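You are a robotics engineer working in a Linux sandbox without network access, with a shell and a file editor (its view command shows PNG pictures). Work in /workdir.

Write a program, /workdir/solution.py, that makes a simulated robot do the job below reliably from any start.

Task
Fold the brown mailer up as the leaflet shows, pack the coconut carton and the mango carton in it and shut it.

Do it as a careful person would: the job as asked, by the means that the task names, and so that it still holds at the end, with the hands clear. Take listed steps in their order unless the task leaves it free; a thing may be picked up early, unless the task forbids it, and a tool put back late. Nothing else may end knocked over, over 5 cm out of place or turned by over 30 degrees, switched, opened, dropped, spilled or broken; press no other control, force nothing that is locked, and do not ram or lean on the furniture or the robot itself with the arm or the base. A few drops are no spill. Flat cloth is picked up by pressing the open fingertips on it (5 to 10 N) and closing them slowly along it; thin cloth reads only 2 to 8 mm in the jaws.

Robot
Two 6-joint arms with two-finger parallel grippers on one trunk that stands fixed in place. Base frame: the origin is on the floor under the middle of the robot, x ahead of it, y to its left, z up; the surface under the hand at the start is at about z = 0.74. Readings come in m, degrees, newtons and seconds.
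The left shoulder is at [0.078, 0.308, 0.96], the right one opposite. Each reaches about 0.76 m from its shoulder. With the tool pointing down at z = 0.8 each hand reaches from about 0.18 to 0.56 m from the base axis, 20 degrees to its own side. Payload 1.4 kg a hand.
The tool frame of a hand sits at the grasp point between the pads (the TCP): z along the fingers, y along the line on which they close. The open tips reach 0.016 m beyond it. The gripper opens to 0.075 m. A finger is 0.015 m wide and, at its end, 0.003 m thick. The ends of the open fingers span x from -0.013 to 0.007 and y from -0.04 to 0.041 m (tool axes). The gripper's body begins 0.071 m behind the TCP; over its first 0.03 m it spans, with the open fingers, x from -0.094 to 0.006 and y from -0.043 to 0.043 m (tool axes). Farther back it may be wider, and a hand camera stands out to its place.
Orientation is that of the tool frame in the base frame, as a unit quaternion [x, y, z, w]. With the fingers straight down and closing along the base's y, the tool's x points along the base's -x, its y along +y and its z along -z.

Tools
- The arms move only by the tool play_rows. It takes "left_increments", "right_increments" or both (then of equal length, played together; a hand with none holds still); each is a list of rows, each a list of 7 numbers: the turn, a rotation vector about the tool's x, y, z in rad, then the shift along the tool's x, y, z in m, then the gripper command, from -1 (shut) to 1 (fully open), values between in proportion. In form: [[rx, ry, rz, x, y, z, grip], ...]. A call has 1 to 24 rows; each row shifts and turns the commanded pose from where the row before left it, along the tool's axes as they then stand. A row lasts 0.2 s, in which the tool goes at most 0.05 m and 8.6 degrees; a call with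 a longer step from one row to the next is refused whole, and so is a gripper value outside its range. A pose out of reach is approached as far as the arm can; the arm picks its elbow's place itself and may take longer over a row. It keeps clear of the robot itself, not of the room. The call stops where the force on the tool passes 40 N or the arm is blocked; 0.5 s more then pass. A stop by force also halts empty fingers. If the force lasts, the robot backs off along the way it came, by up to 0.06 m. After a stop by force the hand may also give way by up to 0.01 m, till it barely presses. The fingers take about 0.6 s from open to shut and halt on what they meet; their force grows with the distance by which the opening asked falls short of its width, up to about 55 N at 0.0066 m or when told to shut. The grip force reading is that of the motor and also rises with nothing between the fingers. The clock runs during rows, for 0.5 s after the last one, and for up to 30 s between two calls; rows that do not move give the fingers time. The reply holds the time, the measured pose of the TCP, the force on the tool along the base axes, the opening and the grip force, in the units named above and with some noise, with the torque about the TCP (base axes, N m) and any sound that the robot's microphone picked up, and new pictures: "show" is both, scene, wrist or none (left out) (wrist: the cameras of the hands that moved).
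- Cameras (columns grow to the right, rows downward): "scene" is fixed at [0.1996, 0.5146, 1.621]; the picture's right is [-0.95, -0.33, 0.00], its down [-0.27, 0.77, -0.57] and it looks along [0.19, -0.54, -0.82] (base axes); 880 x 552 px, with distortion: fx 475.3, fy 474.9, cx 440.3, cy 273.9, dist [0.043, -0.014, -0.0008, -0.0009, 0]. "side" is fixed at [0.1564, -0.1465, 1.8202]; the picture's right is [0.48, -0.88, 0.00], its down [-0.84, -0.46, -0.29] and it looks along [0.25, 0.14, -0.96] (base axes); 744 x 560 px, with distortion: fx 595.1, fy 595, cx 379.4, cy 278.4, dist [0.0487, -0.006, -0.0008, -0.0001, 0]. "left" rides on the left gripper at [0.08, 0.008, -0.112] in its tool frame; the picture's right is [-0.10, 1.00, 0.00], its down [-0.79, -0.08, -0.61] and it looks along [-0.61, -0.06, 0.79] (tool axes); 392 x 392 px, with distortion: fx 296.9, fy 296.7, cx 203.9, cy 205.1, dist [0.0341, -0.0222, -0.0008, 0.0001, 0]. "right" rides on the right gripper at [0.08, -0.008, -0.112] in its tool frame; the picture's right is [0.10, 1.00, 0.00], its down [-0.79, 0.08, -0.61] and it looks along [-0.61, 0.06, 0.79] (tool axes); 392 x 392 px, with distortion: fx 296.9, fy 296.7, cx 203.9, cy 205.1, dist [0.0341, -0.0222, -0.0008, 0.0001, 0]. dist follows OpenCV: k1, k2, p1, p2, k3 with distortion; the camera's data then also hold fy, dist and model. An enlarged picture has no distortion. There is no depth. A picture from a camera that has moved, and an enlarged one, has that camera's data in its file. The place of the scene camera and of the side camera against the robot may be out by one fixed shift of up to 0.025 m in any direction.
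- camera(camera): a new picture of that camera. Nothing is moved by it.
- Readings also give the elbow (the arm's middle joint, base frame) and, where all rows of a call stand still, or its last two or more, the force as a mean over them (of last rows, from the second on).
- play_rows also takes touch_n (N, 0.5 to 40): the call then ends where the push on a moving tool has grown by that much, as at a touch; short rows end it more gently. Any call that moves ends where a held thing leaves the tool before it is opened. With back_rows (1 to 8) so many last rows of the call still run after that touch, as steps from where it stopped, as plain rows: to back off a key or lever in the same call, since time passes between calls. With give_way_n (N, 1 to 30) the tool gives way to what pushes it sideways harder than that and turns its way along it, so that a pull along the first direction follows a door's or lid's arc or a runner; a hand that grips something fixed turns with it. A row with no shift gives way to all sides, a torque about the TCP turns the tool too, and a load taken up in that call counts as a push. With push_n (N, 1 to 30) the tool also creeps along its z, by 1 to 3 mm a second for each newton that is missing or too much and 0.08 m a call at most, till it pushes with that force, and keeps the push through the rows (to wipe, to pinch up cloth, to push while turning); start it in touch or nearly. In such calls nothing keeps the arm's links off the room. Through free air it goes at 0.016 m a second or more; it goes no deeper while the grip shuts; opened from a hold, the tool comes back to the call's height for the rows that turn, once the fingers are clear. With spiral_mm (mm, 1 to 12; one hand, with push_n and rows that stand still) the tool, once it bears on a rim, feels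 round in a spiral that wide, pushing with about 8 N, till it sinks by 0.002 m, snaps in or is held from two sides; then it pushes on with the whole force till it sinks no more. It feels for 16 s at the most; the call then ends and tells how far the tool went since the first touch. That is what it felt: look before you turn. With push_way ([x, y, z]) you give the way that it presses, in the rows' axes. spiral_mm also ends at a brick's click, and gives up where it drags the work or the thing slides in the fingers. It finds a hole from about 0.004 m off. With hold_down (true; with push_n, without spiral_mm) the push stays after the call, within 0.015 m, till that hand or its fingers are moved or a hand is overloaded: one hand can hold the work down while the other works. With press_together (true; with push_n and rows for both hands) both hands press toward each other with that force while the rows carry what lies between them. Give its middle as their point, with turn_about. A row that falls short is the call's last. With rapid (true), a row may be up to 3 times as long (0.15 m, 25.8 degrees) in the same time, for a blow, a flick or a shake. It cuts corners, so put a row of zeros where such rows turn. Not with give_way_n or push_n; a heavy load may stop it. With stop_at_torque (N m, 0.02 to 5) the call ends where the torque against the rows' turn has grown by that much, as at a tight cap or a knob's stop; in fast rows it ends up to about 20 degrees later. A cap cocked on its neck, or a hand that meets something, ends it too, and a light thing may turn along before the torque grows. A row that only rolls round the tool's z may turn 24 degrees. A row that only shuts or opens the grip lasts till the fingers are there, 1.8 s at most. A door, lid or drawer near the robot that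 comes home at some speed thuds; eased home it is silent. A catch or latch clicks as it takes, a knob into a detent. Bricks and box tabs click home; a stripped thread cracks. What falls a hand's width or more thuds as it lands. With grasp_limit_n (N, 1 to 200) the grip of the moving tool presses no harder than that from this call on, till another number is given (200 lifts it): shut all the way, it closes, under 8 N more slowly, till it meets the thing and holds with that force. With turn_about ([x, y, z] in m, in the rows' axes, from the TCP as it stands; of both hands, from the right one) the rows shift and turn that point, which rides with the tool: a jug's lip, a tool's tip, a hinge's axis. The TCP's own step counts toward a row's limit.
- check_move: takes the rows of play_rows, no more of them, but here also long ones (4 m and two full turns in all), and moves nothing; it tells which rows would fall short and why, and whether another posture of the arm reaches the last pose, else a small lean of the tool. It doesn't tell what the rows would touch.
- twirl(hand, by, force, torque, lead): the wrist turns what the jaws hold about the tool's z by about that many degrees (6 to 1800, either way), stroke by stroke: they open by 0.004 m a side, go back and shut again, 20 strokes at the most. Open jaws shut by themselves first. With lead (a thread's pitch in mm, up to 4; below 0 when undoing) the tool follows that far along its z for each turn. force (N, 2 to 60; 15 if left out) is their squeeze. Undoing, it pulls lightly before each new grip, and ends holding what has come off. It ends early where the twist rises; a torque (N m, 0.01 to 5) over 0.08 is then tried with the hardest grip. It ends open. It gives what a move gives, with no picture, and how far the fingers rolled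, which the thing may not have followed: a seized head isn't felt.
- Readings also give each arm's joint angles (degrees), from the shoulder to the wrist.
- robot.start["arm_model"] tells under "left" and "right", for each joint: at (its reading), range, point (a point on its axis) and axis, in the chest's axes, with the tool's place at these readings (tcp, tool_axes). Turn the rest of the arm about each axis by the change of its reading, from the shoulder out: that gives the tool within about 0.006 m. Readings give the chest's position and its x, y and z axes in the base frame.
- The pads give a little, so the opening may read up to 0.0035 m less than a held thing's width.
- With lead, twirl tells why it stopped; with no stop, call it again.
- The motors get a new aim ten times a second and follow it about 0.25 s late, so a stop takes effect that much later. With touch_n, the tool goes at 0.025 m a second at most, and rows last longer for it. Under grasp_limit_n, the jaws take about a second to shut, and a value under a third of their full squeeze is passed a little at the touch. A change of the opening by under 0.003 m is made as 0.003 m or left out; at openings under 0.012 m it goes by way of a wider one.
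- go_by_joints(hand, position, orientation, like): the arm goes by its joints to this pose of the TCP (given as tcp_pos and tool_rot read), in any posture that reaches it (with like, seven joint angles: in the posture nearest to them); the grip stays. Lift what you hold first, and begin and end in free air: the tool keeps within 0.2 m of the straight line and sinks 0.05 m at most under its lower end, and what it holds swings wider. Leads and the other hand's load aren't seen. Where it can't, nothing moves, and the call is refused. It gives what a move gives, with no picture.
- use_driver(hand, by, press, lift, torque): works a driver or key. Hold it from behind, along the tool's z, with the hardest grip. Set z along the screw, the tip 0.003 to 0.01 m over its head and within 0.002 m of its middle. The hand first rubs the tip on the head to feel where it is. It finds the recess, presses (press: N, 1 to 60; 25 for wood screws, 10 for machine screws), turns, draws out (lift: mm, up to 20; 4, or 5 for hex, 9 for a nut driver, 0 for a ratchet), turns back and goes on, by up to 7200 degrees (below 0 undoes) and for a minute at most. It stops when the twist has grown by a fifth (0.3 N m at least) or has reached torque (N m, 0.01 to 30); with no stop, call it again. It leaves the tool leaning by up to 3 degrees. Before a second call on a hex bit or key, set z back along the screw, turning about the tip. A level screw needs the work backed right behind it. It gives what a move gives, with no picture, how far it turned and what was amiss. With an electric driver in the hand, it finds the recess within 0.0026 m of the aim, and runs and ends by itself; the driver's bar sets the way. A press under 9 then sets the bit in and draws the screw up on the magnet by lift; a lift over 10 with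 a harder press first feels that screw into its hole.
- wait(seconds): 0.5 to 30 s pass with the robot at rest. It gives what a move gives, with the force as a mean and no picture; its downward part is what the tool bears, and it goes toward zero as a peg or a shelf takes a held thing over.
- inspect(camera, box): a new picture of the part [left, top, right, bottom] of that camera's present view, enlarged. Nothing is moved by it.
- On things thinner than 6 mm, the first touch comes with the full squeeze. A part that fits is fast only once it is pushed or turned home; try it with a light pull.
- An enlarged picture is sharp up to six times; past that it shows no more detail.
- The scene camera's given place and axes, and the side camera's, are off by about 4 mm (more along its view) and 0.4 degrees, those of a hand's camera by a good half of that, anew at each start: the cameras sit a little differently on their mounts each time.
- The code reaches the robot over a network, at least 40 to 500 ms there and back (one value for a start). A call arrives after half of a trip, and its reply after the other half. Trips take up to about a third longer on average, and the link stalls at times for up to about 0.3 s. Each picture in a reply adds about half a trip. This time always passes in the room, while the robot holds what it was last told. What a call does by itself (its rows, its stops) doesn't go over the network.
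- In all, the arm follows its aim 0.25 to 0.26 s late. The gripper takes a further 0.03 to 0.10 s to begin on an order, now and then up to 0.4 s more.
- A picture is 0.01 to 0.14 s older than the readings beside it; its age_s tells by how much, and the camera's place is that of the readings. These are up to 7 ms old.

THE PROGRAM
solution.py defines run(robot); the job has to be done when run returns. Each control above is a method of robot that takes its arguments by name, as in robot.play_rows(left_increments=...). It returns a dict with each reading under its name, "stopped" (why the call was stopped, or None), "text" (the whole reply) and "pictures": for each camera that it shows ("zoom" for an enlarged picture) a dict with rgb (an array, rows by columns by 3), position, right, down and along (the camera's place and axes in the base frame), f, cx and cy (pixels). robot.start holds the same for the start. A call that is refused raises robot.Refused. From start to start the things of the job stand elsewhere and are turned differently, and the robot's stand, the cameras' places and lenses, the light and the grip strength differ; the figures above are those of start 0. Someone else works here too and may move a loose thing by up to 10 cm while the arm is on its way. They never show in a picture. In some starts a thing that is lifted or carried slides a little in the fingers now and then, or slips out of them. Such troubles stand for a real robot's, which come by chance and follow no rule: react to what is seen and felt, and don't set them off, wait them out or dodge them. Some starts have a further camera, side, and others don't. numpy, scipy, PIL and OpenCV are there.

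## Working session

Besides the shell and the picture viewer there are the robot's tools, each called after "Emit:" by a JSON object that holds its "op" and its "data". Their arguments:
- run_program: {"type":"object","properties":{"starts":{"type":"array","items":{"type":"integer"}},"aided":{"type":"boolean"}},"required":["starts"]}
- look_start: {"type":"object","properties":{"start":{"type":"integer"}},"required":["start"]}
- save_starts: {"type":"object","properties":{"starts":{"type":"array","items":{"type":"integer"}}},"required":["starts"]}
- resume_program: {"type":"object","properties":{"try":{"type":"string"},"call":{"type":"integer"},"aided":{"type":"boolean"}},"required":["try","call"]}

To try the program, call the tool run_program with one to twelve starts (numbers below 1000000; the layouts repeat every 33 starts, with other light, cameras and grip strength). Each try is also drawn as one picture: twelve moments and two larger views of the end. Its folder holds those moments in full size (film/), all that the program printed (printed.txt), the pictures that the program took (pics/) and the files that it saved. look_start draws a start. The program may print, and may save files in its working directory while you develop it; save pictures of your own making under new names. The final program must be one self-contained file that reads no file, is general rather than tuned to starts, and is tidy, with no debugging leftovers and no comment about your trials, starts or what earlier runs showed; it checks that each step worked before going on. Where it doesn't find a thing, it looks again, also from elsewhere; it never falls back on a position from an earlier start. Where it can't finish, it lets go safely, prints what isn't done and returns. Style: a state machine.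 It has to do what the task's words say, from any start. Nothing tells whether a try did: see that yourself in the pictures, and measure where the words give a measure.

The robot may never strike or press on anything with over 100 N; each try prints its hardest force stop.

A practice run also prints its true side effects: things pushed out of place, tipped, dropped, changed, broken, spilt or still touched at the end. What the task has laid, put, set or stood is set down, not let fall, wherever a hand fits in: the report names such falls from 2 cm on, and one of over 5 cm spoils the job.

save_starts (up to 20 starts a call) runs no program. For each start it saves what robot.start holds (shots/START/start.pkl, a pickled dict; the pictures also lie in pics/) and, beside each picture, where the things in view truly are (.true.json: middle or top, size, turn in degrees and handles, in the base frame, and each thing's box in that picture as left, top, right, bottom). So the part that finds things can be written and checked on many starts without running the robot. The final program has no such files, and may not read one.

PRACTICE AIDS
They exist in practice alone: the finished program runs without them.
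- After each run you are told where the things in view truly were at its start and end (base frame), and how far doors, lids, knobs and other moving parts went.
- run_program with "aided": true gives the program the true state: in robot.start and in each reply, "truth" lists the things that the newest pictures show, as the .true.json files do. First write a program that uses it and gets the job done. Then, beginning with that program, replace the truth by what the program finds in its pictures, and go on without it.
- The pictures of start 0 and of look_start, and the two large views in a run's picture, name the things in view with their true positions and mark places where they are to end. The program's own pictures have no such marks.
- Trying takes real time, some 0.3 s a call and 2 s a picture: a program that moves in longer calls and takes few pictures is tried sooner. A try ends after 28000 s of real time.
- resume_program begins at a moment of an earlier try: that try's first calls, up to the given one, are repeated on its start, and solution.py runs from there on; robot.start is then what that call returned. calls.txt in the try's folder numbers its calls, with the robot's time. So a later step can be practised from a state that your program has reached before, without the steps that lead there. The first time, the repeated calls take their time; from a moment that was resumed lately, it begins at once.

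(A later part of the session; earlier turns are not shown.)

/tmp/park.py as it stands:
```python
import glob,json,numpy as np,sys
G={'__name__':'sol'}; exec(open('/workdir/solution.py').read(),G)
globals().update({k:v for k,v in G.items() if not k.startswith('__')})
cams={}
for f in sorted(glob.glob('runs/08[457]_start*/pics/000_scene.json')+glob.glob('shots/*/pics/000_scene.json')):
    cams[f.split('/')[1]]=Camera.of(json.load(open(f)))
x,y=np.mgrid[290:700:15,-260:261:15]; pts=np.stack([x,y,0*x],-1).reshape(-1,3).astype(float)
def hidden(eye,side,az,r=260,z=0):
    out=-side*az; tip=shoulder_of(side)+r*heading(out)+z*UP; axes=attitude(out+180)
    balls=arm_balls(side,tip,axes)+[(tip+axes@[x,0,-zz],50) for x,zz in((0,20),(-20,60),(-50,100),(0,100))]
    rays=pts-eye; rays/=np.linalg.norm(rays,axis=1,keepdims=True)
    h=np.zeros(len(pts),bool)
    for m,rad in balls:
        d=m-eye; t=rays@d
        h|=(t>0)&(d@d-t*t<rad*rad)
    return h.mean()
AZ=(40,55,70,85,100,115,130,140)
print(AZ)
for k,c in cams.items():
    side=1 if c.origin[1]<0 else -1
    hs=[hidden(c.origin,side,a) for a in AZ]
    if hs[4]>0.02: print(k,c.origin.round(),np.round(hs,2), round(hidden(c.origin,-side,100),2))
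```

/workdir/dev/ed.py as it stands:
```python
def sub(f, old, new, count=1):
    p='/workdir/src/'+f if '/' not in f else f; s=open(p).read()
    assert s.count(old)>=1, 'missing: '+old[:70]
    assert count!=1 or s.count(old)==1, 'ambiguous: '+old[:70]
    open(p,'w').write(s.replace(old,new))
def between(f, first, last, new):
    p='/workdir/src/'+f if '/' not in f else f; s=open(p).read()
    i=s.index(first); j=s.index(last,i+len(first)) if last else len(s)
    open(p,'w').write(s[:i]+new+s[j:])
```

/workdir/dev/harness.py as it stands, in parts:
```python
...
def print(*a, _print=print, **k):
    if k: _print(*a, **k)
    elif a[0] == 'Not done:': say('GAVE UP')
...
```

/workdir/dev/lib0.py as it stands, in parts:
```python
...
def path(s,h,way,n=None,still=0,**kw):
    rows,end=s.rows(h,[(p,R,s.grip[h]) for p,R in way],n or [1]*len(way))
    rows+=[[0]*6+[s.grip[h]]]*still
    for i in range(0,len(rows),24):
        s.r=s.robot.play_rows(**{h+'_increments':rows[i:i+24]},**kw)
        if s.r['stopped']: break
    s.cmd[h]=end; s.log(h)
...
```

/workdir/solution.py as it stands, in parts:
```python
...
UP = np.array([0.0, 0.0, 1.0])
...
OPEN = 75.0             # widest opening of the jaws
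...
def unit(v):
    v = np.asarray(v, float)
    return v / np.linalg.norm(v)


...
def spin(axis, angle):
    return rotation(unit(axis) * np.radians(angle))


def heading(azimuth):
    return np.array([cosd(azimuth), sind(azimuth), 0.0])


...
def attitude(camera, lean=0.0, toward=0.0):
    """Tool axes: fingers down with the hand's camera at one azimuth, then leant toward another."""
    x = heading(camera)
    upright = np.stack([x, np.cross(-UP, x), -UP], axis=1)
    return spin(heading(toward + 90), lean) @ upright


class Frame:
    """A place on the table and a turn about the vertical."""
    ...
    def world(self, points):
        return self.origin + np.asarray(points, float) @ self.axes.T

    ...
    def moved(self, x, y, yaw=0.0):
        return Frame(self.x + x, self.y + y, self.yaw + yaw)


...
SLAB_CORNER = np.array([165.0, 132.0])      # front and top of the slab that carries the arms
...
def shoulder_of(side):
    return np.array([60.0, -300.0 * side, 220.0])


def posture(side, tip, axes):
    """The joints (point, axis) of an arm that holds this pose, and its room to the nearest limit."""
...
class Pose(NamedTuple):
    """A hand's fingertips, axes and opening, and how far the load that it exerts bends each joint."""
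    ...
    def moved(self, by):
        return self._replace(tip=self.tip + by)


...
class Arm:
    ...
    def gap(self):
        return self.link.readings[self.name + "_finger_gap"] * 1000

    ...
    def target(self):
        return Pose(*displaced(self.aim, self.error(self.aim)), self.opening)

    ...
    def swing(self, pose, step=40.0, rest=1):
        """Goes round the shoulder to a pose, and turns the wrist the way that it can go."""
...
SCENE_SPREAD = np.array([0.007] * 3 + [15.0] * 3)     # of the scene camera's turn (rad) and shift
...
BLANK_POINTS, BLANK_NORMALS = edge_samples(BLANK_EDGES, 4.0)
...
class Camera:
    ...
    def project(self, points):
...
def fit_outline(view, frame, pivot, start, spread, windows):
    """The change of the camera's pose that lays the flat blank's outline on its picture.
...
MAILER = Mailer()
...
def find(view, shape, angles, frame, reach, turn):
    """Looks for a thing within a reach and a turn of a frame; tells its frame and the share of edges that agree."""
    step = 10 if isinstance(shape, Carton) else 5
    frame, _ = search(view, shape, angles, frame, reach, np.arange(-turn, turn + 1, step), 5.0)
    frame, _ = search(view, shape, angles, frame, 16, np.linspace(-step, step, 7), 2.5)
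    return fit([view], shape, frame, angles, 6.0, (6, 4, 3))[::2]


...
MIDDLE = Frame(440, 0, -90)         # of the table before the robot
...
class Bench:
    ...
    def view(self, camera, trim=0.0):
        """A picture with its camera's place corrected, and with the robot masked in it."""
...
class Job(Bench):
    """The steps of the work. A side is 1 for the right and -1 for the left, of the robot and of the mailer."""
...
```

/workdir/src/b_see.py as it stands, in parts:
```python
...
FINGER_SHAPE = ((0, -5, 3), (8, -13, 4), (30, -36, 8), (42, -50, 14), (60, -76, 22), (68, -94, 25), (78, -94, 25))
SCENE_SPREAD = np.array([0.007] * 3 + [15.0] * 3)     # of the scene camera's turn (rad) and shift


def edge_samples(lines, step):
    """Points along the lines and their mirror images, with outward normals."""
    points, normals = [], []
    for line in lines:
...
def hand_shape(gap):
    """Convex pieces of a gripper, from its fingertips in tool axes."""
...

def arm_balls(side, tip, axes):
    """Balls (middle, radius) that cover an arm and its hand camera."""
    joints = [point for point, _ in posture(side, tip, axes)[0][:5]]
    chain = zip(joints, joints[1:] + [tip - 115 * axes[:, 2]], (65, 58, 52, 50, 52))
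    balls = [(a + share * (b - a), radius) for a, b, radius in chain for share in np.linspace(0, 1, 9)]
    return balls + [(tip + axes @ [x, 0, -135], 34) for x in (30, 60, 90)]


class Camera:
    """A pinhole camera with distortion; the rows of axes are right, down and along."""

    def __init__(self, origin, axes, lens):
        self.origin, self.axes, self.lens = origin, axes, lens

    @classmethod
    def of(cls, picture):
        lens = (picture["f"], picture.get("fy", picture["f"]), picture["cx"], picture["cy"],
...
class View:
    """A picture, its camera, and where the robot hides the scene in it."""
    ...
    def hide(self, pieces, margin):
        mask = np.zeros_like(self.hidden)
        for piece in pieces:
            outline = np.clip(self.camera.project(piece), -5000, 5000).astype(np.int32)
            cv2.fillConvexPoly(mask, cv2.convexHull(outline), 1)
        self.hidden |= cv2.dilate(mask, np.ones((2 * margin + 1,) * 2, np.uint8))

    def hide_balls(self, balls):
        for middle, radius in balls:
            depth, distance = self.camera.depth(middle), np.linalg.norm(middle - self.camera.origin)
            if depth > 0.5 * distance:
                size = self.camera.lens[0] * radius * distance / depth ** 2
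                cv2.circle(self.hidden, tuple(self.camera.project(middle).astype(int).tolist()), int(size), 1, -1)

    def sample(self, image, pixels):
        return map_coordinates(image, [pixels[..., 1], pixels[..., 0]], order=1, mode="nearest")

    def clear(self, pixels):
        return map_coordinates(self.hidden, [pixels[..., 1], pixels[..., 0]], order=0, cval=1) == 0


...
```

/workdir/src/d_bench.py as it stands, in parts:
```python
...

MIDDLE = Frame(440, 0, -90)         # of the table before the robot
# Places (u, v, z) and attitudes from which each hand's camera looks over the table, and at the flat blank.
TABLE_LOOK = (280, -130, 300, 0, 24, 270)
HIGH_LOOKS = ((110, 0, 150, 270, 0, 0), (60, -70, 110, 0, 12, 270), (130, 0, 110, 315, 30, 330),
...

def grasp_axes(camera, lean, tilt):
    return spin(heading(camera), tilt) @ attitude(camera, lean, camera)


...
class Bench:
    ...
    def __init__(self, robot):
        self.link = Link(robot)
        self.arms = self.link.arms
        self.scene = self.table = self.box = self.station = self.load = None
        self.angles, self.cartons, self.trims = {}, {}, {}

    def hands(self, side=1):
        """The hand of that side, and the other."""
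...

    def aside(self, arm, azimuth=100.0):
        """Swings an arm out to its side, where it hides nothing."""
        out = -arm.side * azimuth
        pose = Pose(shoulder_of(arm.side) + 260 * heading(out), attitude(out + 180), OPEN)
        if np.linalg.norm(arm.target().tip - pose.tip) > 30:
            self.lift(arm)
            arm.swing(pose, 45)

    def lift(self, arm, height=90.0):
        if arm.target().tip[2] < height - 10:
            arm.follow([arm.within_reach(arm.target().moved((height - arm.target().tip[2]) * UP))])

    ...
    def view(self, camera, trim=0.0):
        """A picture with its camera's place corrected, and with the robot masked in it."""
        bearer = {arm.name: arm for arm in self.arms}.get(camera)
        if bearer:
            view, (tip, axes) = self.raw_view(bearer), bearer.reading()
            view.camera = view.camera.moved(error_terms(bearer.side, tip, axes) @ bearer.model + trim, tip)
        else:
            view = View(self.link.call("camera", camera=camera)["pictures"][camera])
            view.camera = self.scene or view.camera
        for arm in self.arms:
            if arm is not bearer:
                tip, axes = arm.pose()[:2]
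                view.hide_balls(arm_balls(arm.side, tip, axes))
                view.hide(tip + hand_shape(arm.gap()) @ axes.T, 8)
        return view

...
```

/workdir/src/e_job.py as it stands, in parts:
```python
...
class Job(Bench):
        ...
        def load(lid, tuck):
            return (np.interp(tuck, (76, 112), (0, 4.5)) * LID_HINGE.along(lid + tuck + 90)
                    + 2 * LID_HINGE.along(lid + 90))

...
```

Emit:
{"op": "save_starts", "data": {"starts": [1020,1021,1022,1023,1024,1025,1026,1027,1028,1029,1030,1031,1032,1033,1034,1035,1036,1037,1038,1039]}}

```text
shots/1020: start.pkl, pics/000_scene.true.json, pics/000_right.true.json, pics/000_left.true.json, pics/000_side.true.json
shots/1021: start.pkl, pics/000_scene.true.json, pics/000_right.true.json, pics/000_left.true.json, pics/000_side.true.json
shots/1022: start.pkl, pics/000_scene.true.json, pics/000_right.true.json, pics/000_left.true.json, pics/000_side.true.json
shots/1023: start.pkl, pics/000_scene.true.json, pics/000_right.true.json, pics/000_left.true.json, pics/000_side.true.json
shots/1024: start.pkl, pics/000_scene.true.json, pics/000_right.true.json, pics/000_left.true.json, pics/000_side.true.json
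shots/1025: start.pkl, pics/000_scene.true.json, pics/000_right.true.json, pics/000_left.true.json, pics/000_side.true.json
shots/1026: start.pkl, pics/000_scene.true.json, pics/000_right.true.json, pics/000_left.true.json, pics/000_side.true.json
shots/1027: start.pkl, pics/000_scene.true.json, pics/000_right.true.json, pics/000_left.true.json, pics/000_side.true.json
shots/1028: start.pkl, pics/000_scene.true.json, pics/000_right.true.json, pics/000_left.true.json, pics/000_side.true.json
shots/1029: start.pkl, pics/000_scene.true.json, pics/000_right.true.json, pics/000_left.true.json, pics/000_side.true.json
shots/1030: start.pkl, pics/000_scene.true.json, pics/000_right.true.json, pics/000_left.true.json, pics/000_side.true.json
shots/1031: start.pkl, pics/000_scene.true.json, pics/000_right.true.json, pics/000_left.true.json, pics/000_side.true.json
shots/1032: start.pkl, pics/000_scene.true.json, pics/000_right.true.json, pics/000_left.true.json, pics/000_side.true.json
shots/1033: start.pkl, pics/000_scene.true.json, pics/000_right.true.json, pics/000_left.true.json, pics/000_side.true.json
shots/1034: start.pkl, pics/000_scene.true.json, pics/000_right.true.json, pics/000_left.true.json, pics/000_side.true.json
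shots/1035: start.pkl, pics/000_scene.true.json, pics/000_right.true.json, pics/000_left.true.json, pics/000_side.true.json
shots/1036: start.pkl, pics/000_scene.true.json, pics/000_right.true.json, pics/000_left.true.json, pics/000_side.true.json
shots/1037: start.pkl, pics/000_scene.true.json, pics/000_right.true.json, pics/000_left.true.json, pics/000_side.true.json
shots/1038: start.pkl, pics/000_scene.true.json, pics/000_right.true.json, pics/000_left.true.json, pics/000_side.true.json
shots/1039: start.pkl, pics/000_scene.true.json, pics/000_right.true.json, pics/000_left.true.json, pics/000_side.true.json
```

Emit:
{"op": "save_starts", "data": {"starts": [1040,1041,1042,1043,1044,1045,1046,1047,1048,1049,1050,1051,1052,1053,1054,1055,1056,1057,1058,1059]}}

```text
shots/1040: start.pkl, pics/000_scene.true.json, pics/000_right.true.json, pics/000_left.true.json, pics/000_side.true.json
shots/1041: start.pkl, pics/000_scene.true.json, pics/000_right.true.json, pics/000_left.true.json, pics/000_side.true.json
shots/1042: start.pkl, pics/000_scene.true.json, pics/000_right.true.json, pics/000_left.true.json, pics/000_side.true.json
shots/1043: start.pkl, pics/000_scene.true.json, pics/000_right.true.json, pics/000_left.true.json, pics/000_side.true.json
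shots/1044: start.pkl, pics/000_scene.true.json, pics/000_right.true.json, pics/000_left.true.json, pics/000_side.true.json
shots/1045: start.pkl, pics/000_scene.true.json, pics/000_right.true.json, pics/000_left.true.json, pics/000_side.true.json
shots/1046: start.pkl, pics/000_scene.true.json, pics/000_right.true.json, pics/000_left.true.json, pics/000_side.true.json
shots/1047: start.pkl, pics/000_scene.true.json, pics/000_right.true.json, pics/000_left.true.json, pics/000_side.true.json
shots/1048: start.pkl, pics/000_scene.true.json, pics/000_right.true.json, pics/000_left.true.json, pics/000_side.true.json
shots/1049: start.pkl, pics/000_scene.true.json, pics/000_right.true.json, pics/000_left.true.json, pics/000_side.true.json
shots/1050: start.pkl, pics/000_scene.true.json, pics/000_right.true.json, pics/000_left.true.json, pics/000_side.true.json
shots/1051: start.pkl, pics/000_scene.true.json, pics/000_right.true.json, pics/000_left.true.json, pics/000_side.true.json
shots/1052: start.pkl, pics/000_scene.true.json, pics/000_right.true.json, pics/000_left.true.json, pics/000_side.true.json
shots/1053: start.pkl, pics/000_scene.true.json, pics/000_right.true.json, pics/000_left.true.json, pics/000_side.true.json
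shots/1054: start.pkl, pics/000_scene.true.json, pics/000_right.true.json, pics/000_left.true.json, pics/000_side.true.json
shots/1055: start.pkl, pics/000_scene.true.json, pics/000_right.true.json, pics/000_left.true.json, pics/000_side.true.json
shots/1056: start.pkl, pics/000_scene.true.json, pics/000_right.true.json, pics/000_left.true.json, pics/000_side.true.json
shots/1057: start.pkl, pics/000_scene.true.json, pics/000_right.true.json, pics/000_left.true.json, pics/000_side.true.json
shots/1058: start.pkl, pics/000_scene.true.json, pics/000_right.true.json, pics/000_left.true.json, pics/000_side.true.json
shots/1059: start.pkl, pics/000_scene.true.json, pics/000_right.true.json, pics/000_left.true.json, pics/000_side.true.json
```

Emit:
{"op": "save_starts", "data": {"starts": [1060,1061,1062,1063,1064,1065,1066,1067,1068,1069,1070,1071,1072,1073,1074,1075,1076,1077,1078,1079]}}

```text
shots/1060: start.pkl, pics/000_scene.true.json, pics/000_right.true.json, pics/000_left.true.json, pics/000_side.true.json
shots/1061: start.pkl, pics/000_scene.true.json, pics/000_right.true.json, pics/000_left.true.json, pics/000_side.true.json
shots/1062: start.pkl, pics/000_scene.true.json, pics/000_right.true.json, pics/000_left.true.json, pics/000_side.true.json
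shots/1063: start.pkl, pics/000_scene.true.json, pics/000_right.true.json, pics/000_left.true.json, pics/000_side.true.json
shots/1064: start.pkl, pics/000_scene.true.json, pics/000_right.true.json, pics/000_left.true.json, pics/000_side.true.json
shots/1065: start.pkl, pics/000_scene.true.json, pics/000_right.true.json, pics/000_left.true.json, pics/000_side.true.json
shots/1066: start.pkl, pics/000_scene.true.json, pics/000_right.true.json, pics/000_left.true.json, pics/000_side.true.json
shots/1067: start.pkl, pics/000_scene.true.json, pics/000_right.true.json, pics/000_left.true.json, pics/000_side.true.json
shots/1068: start.pkl, pics/000_scene.true.json, pics/000_right.true.json, pics/000_left.true.json, pics/000_side.true.json
shots/1069: start.pkl, pics/000_scene.true.json, pics/000_right.true.json, pics/000_left.true.json, pics/000_side.true.json
shots/1070: start.pkl, pics/000_scene.true.json, pics/000_right.true.json, pics/000_left.true.json, pics/000_side.true.json
shots/1071: start.pkl, pics/000_scene.true.json, pics/000_right.true.json, pics/000_left.true.json, pics/000_side.true.json
shots/1072: start.pkl, pics/000_scene.true.json, pics/000_right.true.json, pics/000_left.true.json, pics/000_side.true.json
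shots/1073: start.pkl, pics/000_scene.true.json, pics/000_right.true.json, pics/000_left.true.json, pics/000_side.true.json
shots/1074: start.pkl, pics/000_scene.true.json, pics/000_right.true.json, pics/000_left.true.json, pics/000_side.true.json
shots/1075: start.pkl, pics/000_scene.true.json, pics/000_right.true.json, pics/000_left.true.json, pics/000_side.true.json
shots/1076: start.pkl, pics/000_scene.true.json, pics/000_right.true.json, pics/000_left.true.json, pics/000_side.true.json
shots/1077: start.pkl, pics/000_scene.true.json, pics/000_right.true.json, pics/000_left.true.json, pics/000_side.true.json
shots/1078: start.pkl, pics/000_scene.true.json, pics/000_right.true.json, pics/000_left.true.json, pics/000_side.true.json
shots/1079: start.pkl, pics/000_scene.true.json, pics/000_right.true.json, pics/000_left.true.json, pics/000_side.true.json
```

Emit:
{"op": "save_starts", "data": {"starts": [1080,1081,1082,1083,1084,1085,1086,1087,1088,1089,1090,1091,1092,1093,1094,1095,1096,1097,1098,1099]}}

```text
shots/1080: start.pkl, pics/000_scene.true.json, pics/000_right.true.json, pics/000_left.true.json, pics/000_side.true.json
shots/1081: start.pkl, pics/000_scene.true.json, pics/000_right.true.json, pics/000_left.true.json, pics/000_side.true.json
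shots/1082: start.pkl, pics/000_scene.true.json, pics/000_right.true.json, pics/000_left.true.json, pics/000_side.true.json
shots/1083: start.pkl, pics/000_scene.true.json, pics/000_right.true.json, pics/000_left.true.json, pics/000_side.true.json
shots/1084: start.pkl, pics/000_scene.true.json, pics/000_right.true.json, pics/000_left.true.json, pics/000_side.true.json
shots/1085: start.pkl, pics/000_scene.true.json, pics/000_right.true.json, pics/000_left.true.json, pics/000_side.true.json
shots/1086: start.pkl, pics/000_scene.true.json, pics/000_right.true.json, pics/000_left.true.json, pics/000_side.true.json
shots/1087: start.pkl, pics/000_scene.true.json, pics/000_right.true.json, pics/000_left.true.json, pics/000_side.true.json
shots/1088: start.pkl, pics/000_scene.true.json, pics/000_right.true.json, pics/000_left.true.json, pics/000_side.true.json
shots/1089: start.pkl, pics/000_scene.true.json, pics/000_right.true.json, pics/000_left.true.json, pics/000_side.true.json
shots/1090: start.pkl, pics/000_scene.true.json, pics/000_right.true.json, pics/000_left.true.json, pics/000_side.true.json
shots/1091: start.pkl, pics/000_scene.true.json, pics/000_right.true.json, pics/000_left.true.json, pics/000_side.true.json
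shots/1092: start.pkl, pics/000_scene.true.json, pics/000_right.true.json, pics/000_left.true.json, pics/000_side.true.json
shots/1093: start.pkl, pics/000_scene.true.json, pics/000_right.true.json, pics/000_left.true.json, pics/000_side.true.json
shots/1094: start.pkl, pics/000_scene.true.json, pics/000_right.true.json, pics/000_left.true.json, pics/000_side.true.json
shots/1095: start.pkl, pics/000_scene.true.json, pics/000_right.true.json, pics/000_left.true.json, pics/000_side.true.json
shots/1096: start.pkl, pics/000_scene.true.json, pics/000_right.true.json, pics/000_left.true.json, pics/000_side.true.json
shots/1097: start.pkl, pics/000_scene.true.json, pics/000_right.true.json, pics/000_left.true.json, pics/000_side.true.json
shots/1098: start.pkl, pics/000_scene.true.json, pics/000_right.true.json, pics/000_left.true.json, pics/000_side.true.json
shots/1099: start.pkl, pics/000_scene.true.json, pics/000_right.true.json, pics/000_left.true.json, pics/000_side.true.json
```

```bash
cd /workdir && python /tmp/park.py; python - <<'E'
import glob,json,numpy as np
import matplotlib; matplotlib.use('Agg')
E
python - <<'E'
import glob,json,numpy as np,cv2
P=[];A=[];F=[]
for f in sorted(glob.glob('/workdir/runs/08[457]_start*/pics/000_scene.json')+glob.glob('/workdir/shots/*/pics/000_scene.json')):
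    d=json.load(open(f)); P.append(d['position']);A.append(d['along']);F.append(d['f'])
P=np.array(P);A=np.array(A);F=np.array(F)
t=(P[:,2]-0.74)/-A[:,2]; aim=P+t[:,None]*A
az=np.degrees(np.arctan2(np.abs(A[:,1]),A[:,0])); el=np.degrees(np.arcsin(-A[:,2]))
print(len(P)); 
for n,v in(('dist',t),('az',az),('el',el),('f',F),('aimx',aim[:,0]),('aimy',aim[:,1]),('f/dist',F/t)): print(n,np.percentile(v,[0,2,10,50,90,98,100]).round(2))
im=np.full((600,1200,3),255,np.uint8)
for a,e,tt in zip(az,el,t): cv2.circle(im,(int((a-20)*8),int(600-(e-20)*12)),int(2+tt*4),(0,0,0),1)
for a in range(30,150,10): cv2.putText(im,str(a),((a-20)*8,590),0,0.5,(255,0,0))
for e in range(25,70,5): cv2.putText(im,str(e),(0,600-(e-20)*12),0,0.5,(255,0,0))
cv2.imwrite('/tmp/cams.png',im)
E
```

```text
(40, 55, 70, 85, 100, 115, 130, 140)
087_start221 [ -89. -692.  606.] [0.56 0.57 0.73 0.98 1.   0.17 0.07 0.05] 0.0
087_start224 [-218. -709. 1111.] [0.44 0.31 0.22 0.15 0.09 0.05 0.03 0.02] 0.0
1053 [-259.  691. 1078.] [0.47 0.37 0.29 0.22 0.17 0.12 0.08 0.07] 0.0
1055 [-246. 1016. 1295.] [0.56 0.4  0.25 0.12 0.03 0.01 0.   0.  ] 0.0
1089 [-102.  458.  826.] [0.36 0.26 0.2  0.16 0.12 0.1  0.07 0.05] 0.0
14 [-82. 987. 800.] [0.69 0.82 0.83 0.41 0.02 0.   0.   0.  ] 0.0
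169
dist [0.92 0.98 1.01 1.11 1.46 1.85 1.89]
az [ 22.31  41.46  54.07  68.8  105.73 125.28 131.62]
el [31.14 32.39 35.9  45.82 55.61 59.3  61.71]
f [475.3  491.18 526.72 648.4  732.8  732.8  732.8 ]
aimx [0.23 0.29 0.38 0.47 0.56 0.61 0.66]
aimy [-0.28 -0.2  -0.13  0.01  0.12  0.23  0.27]
f/dist [387.63 395.73 464.36 541.84 644.11 709.68 800.48]Traceback (most recent call last):
  File "<stdin>", line 2, in <module>
ModuleNotFoundError: No module named 'matplotlib'
```

View /tmp/cams.png

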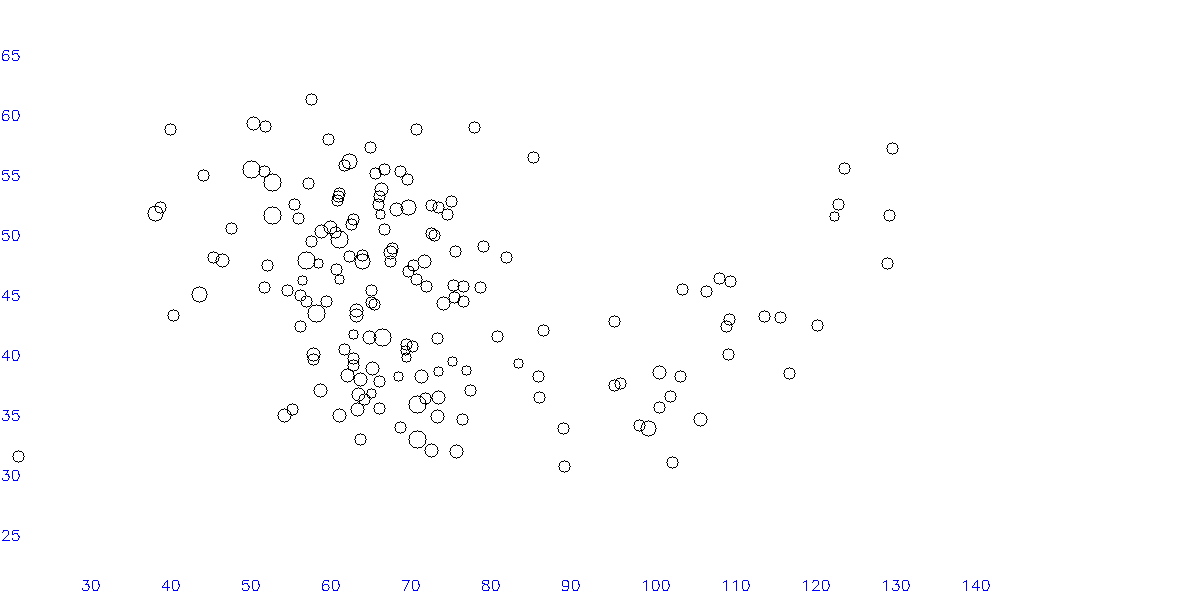

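```bash
cd /workdir && nproc && cat shots/1000/pics/000_scene.true.json | head -c 1500; cat > /tmp/chk.py <<'E'
import glob,json,numpy as np,sys,pickle
from multiprocessing import Pool
G={'__name__':'sol'}; exec(open('/workdir/solution.py').read(),G)
globals().update({k:v for k,v in G.items() if not k.startswith('__')})
cv2.setNumThreads(1)
class R:
    class Refused(Exception): pass
    def __init__(s,n): s.start=pickle.load(open(f'/workdir/shots/{n}/start.pkl','rb'))
    def camera(s,camera): return dict(s.start,text='')
def one(n):
    job=Job(R(n)); view=job.view('scene')
    frame,_=find(view,MAILER,{},MIDDLE,280,180)
    change,_,agree,seen=fit_outline(view,frame,frame.origin,np.zeros(6),SCENE_SPREAD,(8,6,4,3))
    f=frame.moved(-change[3],-change[4],-np.degrees(change[2]))
    cam=view.camera; out=[]
    for fr in (f,Frame(378,0,-90)):
        px=cam.project(fr.world(BLANK_POINTS)); h,w=view.hidden.shape
        out.append(((px[:,0]>0)&(px[:,0]<w)&(px[:,1]>0)&(px[:,1]<h)).mean())
    return n,round(f.x),round(f.y),round(f.yaw),agree,seen,round(agree/seen,2),np.round(out,2),cam.origin.round()
if __name__=='__main__':
    with Pool(4) as p: rows=p.map(one,range(1000,1100))
    pickle.dump(rows,open('/tmp/chk.pkl','wb'))
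    print(len(BLANK_POINTS))
    for r in rows:
        if r[6]<0.87 or r[5]<230 or min(r[7])<0.9 or r[8][0]<-150: print(r)
E
OMP_NUM_THREADS=1 OPENBLAS_NUM_THREADS=1 python /tmp/chk.py
```

```text
2
{"time_s": 0.0, "things": [{"name": "brown mailer", "centre": [0.449, 0.077, 0.741], "size": [0.186, 0.113, 0.003], "yaw": -128.0, "tilt": 0, "foot_top_z": [0.74, 0.743], "box": [323, 267, 465, 351]}, {"name": "coconut carton", "centre": [0.611, 0.347, 0.75], "size": [0.108, 0.046, 0.021], "yaw": 160.0, "tilt": 0, "foot_top_z": [0.74, 0.761], "box": [483, 203, 548, 238]}, {"name": "brown mailer inside", "top": [0.452, 0.074, 0.743], "size": [0.142, 0.086], "yaw": -128.0}, {"name": "mango carton", "centre": [0.689, -0.197, 0.75], "size": [0.108, 0.046, 0.021], "yaw": 47.0, "tilt": 0, "foot_top_z": [0.74, 0.761], "box": [498, 422, 593, 503]}, {"name": "brown mailer right inner wall", "centre": [0.329, -0.076, 0.741], "handles": [[0.314, -0.094, 0.741]], "moves": "turns", "axis": [-0.78, 0.62, 0.0], "pivot": [0.348, -0.051, 0.741], "now": 0.0, "shut_open": [90.0, 0.0], "box": [247, 334, 326, 393]}, {"name": "brown mailer left front ear", "centre": [0.453, 0.221, 0.741], "handles": [[0.468, 0.233, 0.741]], "moves": "turns", "axis": [0.78, -0.62, 0.0], "pivot": [0.435, 0.202, 0.741], "now": -0.0, "shut_open": [90.0, 0.0], "box": [394, 245, 437, 267]}, {"name": "brown mailer right wall top", "centre": [0.35, -0.049, 0.741], "moves": "turns", "axis": [-0.78, 0.62, 0.0], "pivot": [0.352, -0.046, 0.741], "now": 0.0, "shut_open": [90.0, 0.0], "box": [284, 332, 330, 372]}, {"name": "brown mailer right lid wing", "centre": [0.521, -0.114, 0.741], "handles": [[0.516, -0.139, 0.741]], "mov410
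(1021, 523, -106, 113, 373, 397, 0.94, array([1., 1.]), array([-201.,  203.,  580.]))
(1029, 485, 195, 95, 409, 410, 1.0, array([1.  , 0.87]), array([  49., -345.,  936.]))
(1039, 375, -57, 121, 205, 256, 0.8, array([1., 1.]), array([   7.,  724., 1120.]))
(1053, 489, 60, 98, 207, 248, 0.83, array([1., 1.]), array([-259.,  691., 1078.]))
(1055, 333, -2, -96, 204, 206, 0.99, array([1., 1.]), array([-246., 1016., 1295.]))
(1060, 382, -53, -99, 229, 229, 1.0, array([1., 1.]), array([  2., 814., 994.]))
(1067, 310, 29, -53, 216, 219, 0.99, array([1., 1.]), array([ 68., 576., 794.]))
(1070, 424, 61, -57, 175, 175, 1.0, array([1., 1.]), array([-139., 1021., 1375.]))
(1084, 397, 14, 139, 231, 320, 0.72, array([1., 1.]), array([-220.,  796., 1524.]))
(1086, 505, 55, 98, 199, 203, 0.98, array([1., 1.]), array([  82., -721., 1116.]))
```

```bash
cd /workdir && cat > /tmp/chk2.py <<'E'
import sys; sys.path.insert(0,'/tmp')
from chk import *
ims=[]
for n in sys.argv[1:]:
    job=Job(R(n)); view=job.view('scene')
    frame,_=find(view,MAILER,{},MIDDLE,280,180)
    change,_,agree,seen=fit_outline(view,frame,frame.origin,np.zeros(6),SCENE_SPREAD,(8,6,4,3))
    cam=view.camera.moved(change,frame.origin); im=view.rgb.copy()
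    im[view.hidden>0]=im[view.hidden>0]*0.7+np.array([0,0,60])
    for p in cam.project(frame.world(BLANK_POINTS)): cv2.circle(im,tuple(p.round().astype(int).tolist()),1,(0,255,0),-1)
    cv2.putText(im,f'{n} {agree}/{seen}',(10,30),0,1,(255,255,0),2); ims.append(im)
cv2.imwrite('/tmp/chk2.png',np.vstack([np.hstack(ims[:2]),np.hstack(ims[2:4])])[...,::-1])
E
python /tmp/chk2.py 1021 1039 1053 1084
```

```text
(no output)
```

View /tmp/chk2.png

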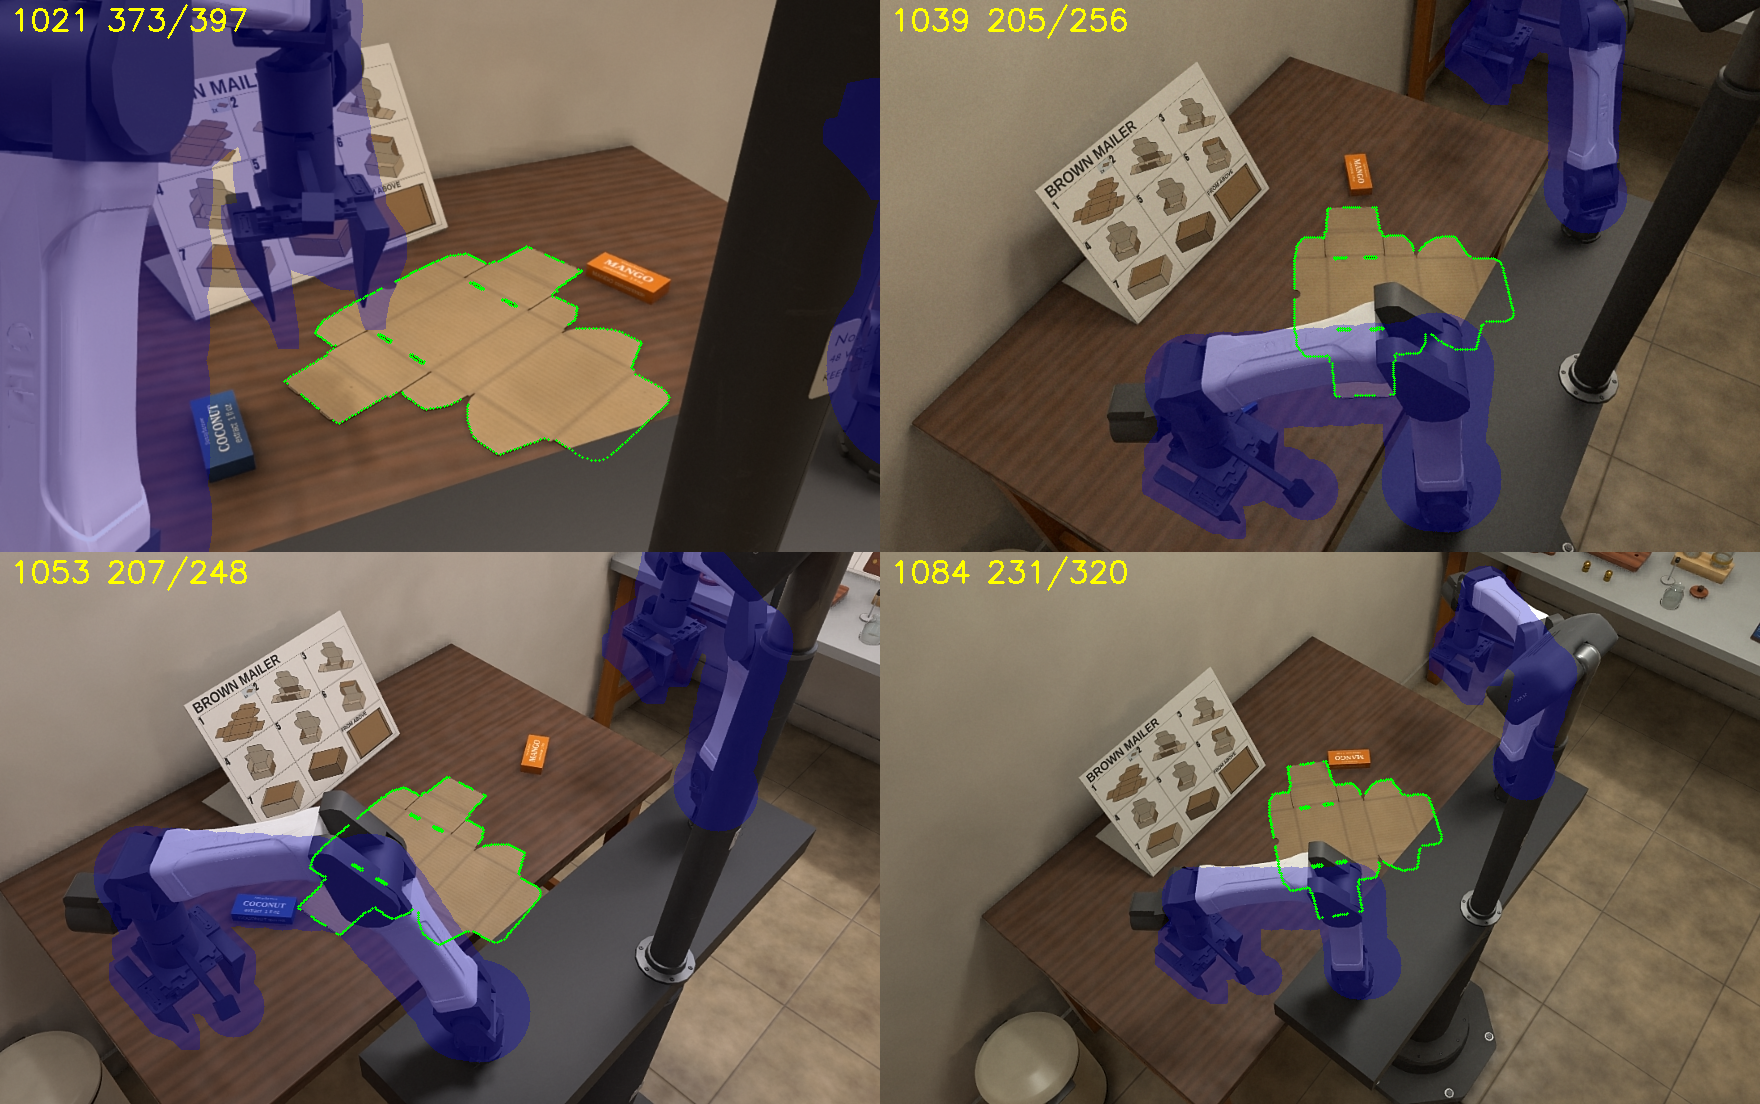

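```bash
cd /workdir && cp solution.py /tmp/solution_087.py && cp -r src /tmp/src_087 && python - <<'E'
import sys; sys.path.insert(0,'dev')
from ed import sub, between
between('b_see.py','def arm_balls(side, tip, axes):','class Camera:','''def arm_balls(side, tip, axes):
    """Balls (middle, radius) that cover an arm and its hand camera."""
    (base, _), (shoulder, across), (elbow, _), (knuckle, _), (wrist, _), _ = posture(side, tip, axes)[0]
    crest = elbow + 60 * spin(across, -76) @ unit(knuckle - elbow)
    points = [base, shoulder, elbow, crest, knuckle, wrist, tip - 115 * axes[:, 2]]
    chain = zip(points, points[1:], (65, 58, 52, 52, 50, 52))
    balls = [(a + share * (b - a), radius) for a, b, radius in chain for share in np.linspace(0, 1, 9)]
    return balls + [(tip + axes @ [x, 0, -135], 34) for x in (30, 60, 90)]


''')
sub('b_see.py','''SCENE_SPREAD = np.array([0.007] * 3 + [15.0] * 3)     # of the scene camera's turn (rad) and shift
''','''SCENE_SPREAD = np.array([0.007] * 3 + [15.0] * 3)     # of the scene camera's turn (rad) and shift
# The robot's stand: its slab in convex pieces, and its pole as balls.
SLAB = np.array([[(x, y + width, SLAB_CORNER[1]) for x in (-100, SLAB_CORNER[0]) for width in (0, 110)]
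                 for y in range(-440, 440, 110)])
POLE = [(z * UP, 42) for z in range(150, 900, 25)]
''')
sub('b_see.py','''    def sample(self, image, pixels):''','''    def hide_arm(self, side, pose):
        self.hide_balls(arm_balls(side, pose.tip, pose.axes))
        self.hide(pose.tip + hand_shape(pose.opening) @ pose.axes.T, 8)

    def sample(self, image, pixels):''')
sub('d_bench.py','''            view.camera = self.scene or view.camera
        for arm in self.arms:
            if arm is not bearer:
                tip, axes = arm.pose()[:2]
                view.hide_balls(arm_balls(arm.side, tip, axes))
                view.hide(tip + hand_shape(arm.gap()) @ axes.T, 8)
''','''            view.camera = self.scene or view.camera
            view.hide(SLAB, 3)
            view.hide_balls(POLE)
        for arm in self.arms:
            if arm is not bearer:
                view.hide_arm(arm.side, arm.pose())
''')
between('d_bench.py','    def aside(self, arm, azimuth=100.0):','    def lift(self','''    def aside(self, arm):
        """Swings an arm out to its side, out of the way."""
        if np.linalg.norm(arm.target().tip - self.rests[arm.side].tip) > 30:
            self.lift(arm)
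            arm.swing(self.rests[arm.side], 45)

''')
sub('d_bench.py','''        self.angles, self.cartons, self.trims = {}, {}, {}
''','''        self.angles, self.cartons, self.trims = {}, {}, {}
        self.rests = {side: rest_pose(side, robot.start["pictures"]["scene"]) for side in (1, -1)}
''')
sub('d_bench.py','''def grasp_axes(camera, lean, tilt):''','''def rest_pose(side, picture):
    """The pose out to an arm's side in which it hides least of the work from the camera of this picture."""
    def pose(out):
        return Pose(shoulder_of(side) + 260 * heading(-side * out), attitude(180 - side * out), OPEN)

    def merit(out):
        view = View(picture)
        view.hide_arm(side, pose(out))
        return view.clear(view.camera.project(WORK_AREA)).mean() - abs(out - 100) / 600

    return pose(max(range(40, 141, 10), key=merit))


def grasp_axes(camera, lean, tilt):''')
sub('d_bench.py','''MIDDLE = Frame(440, 0, -90)         # of the table before the robot
''','''MIDDLE = Frame(440, 0, -90)         # of the table before the robot
WORK_AREA = np.mgrid[280:701:20, -260:261:20, :1].reshape(3, -1).T
''')
E
cat src/*.py > solution.py && python /tmp/chk2.py 1021 1039 1053 1084
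```

```text
(no output)
```

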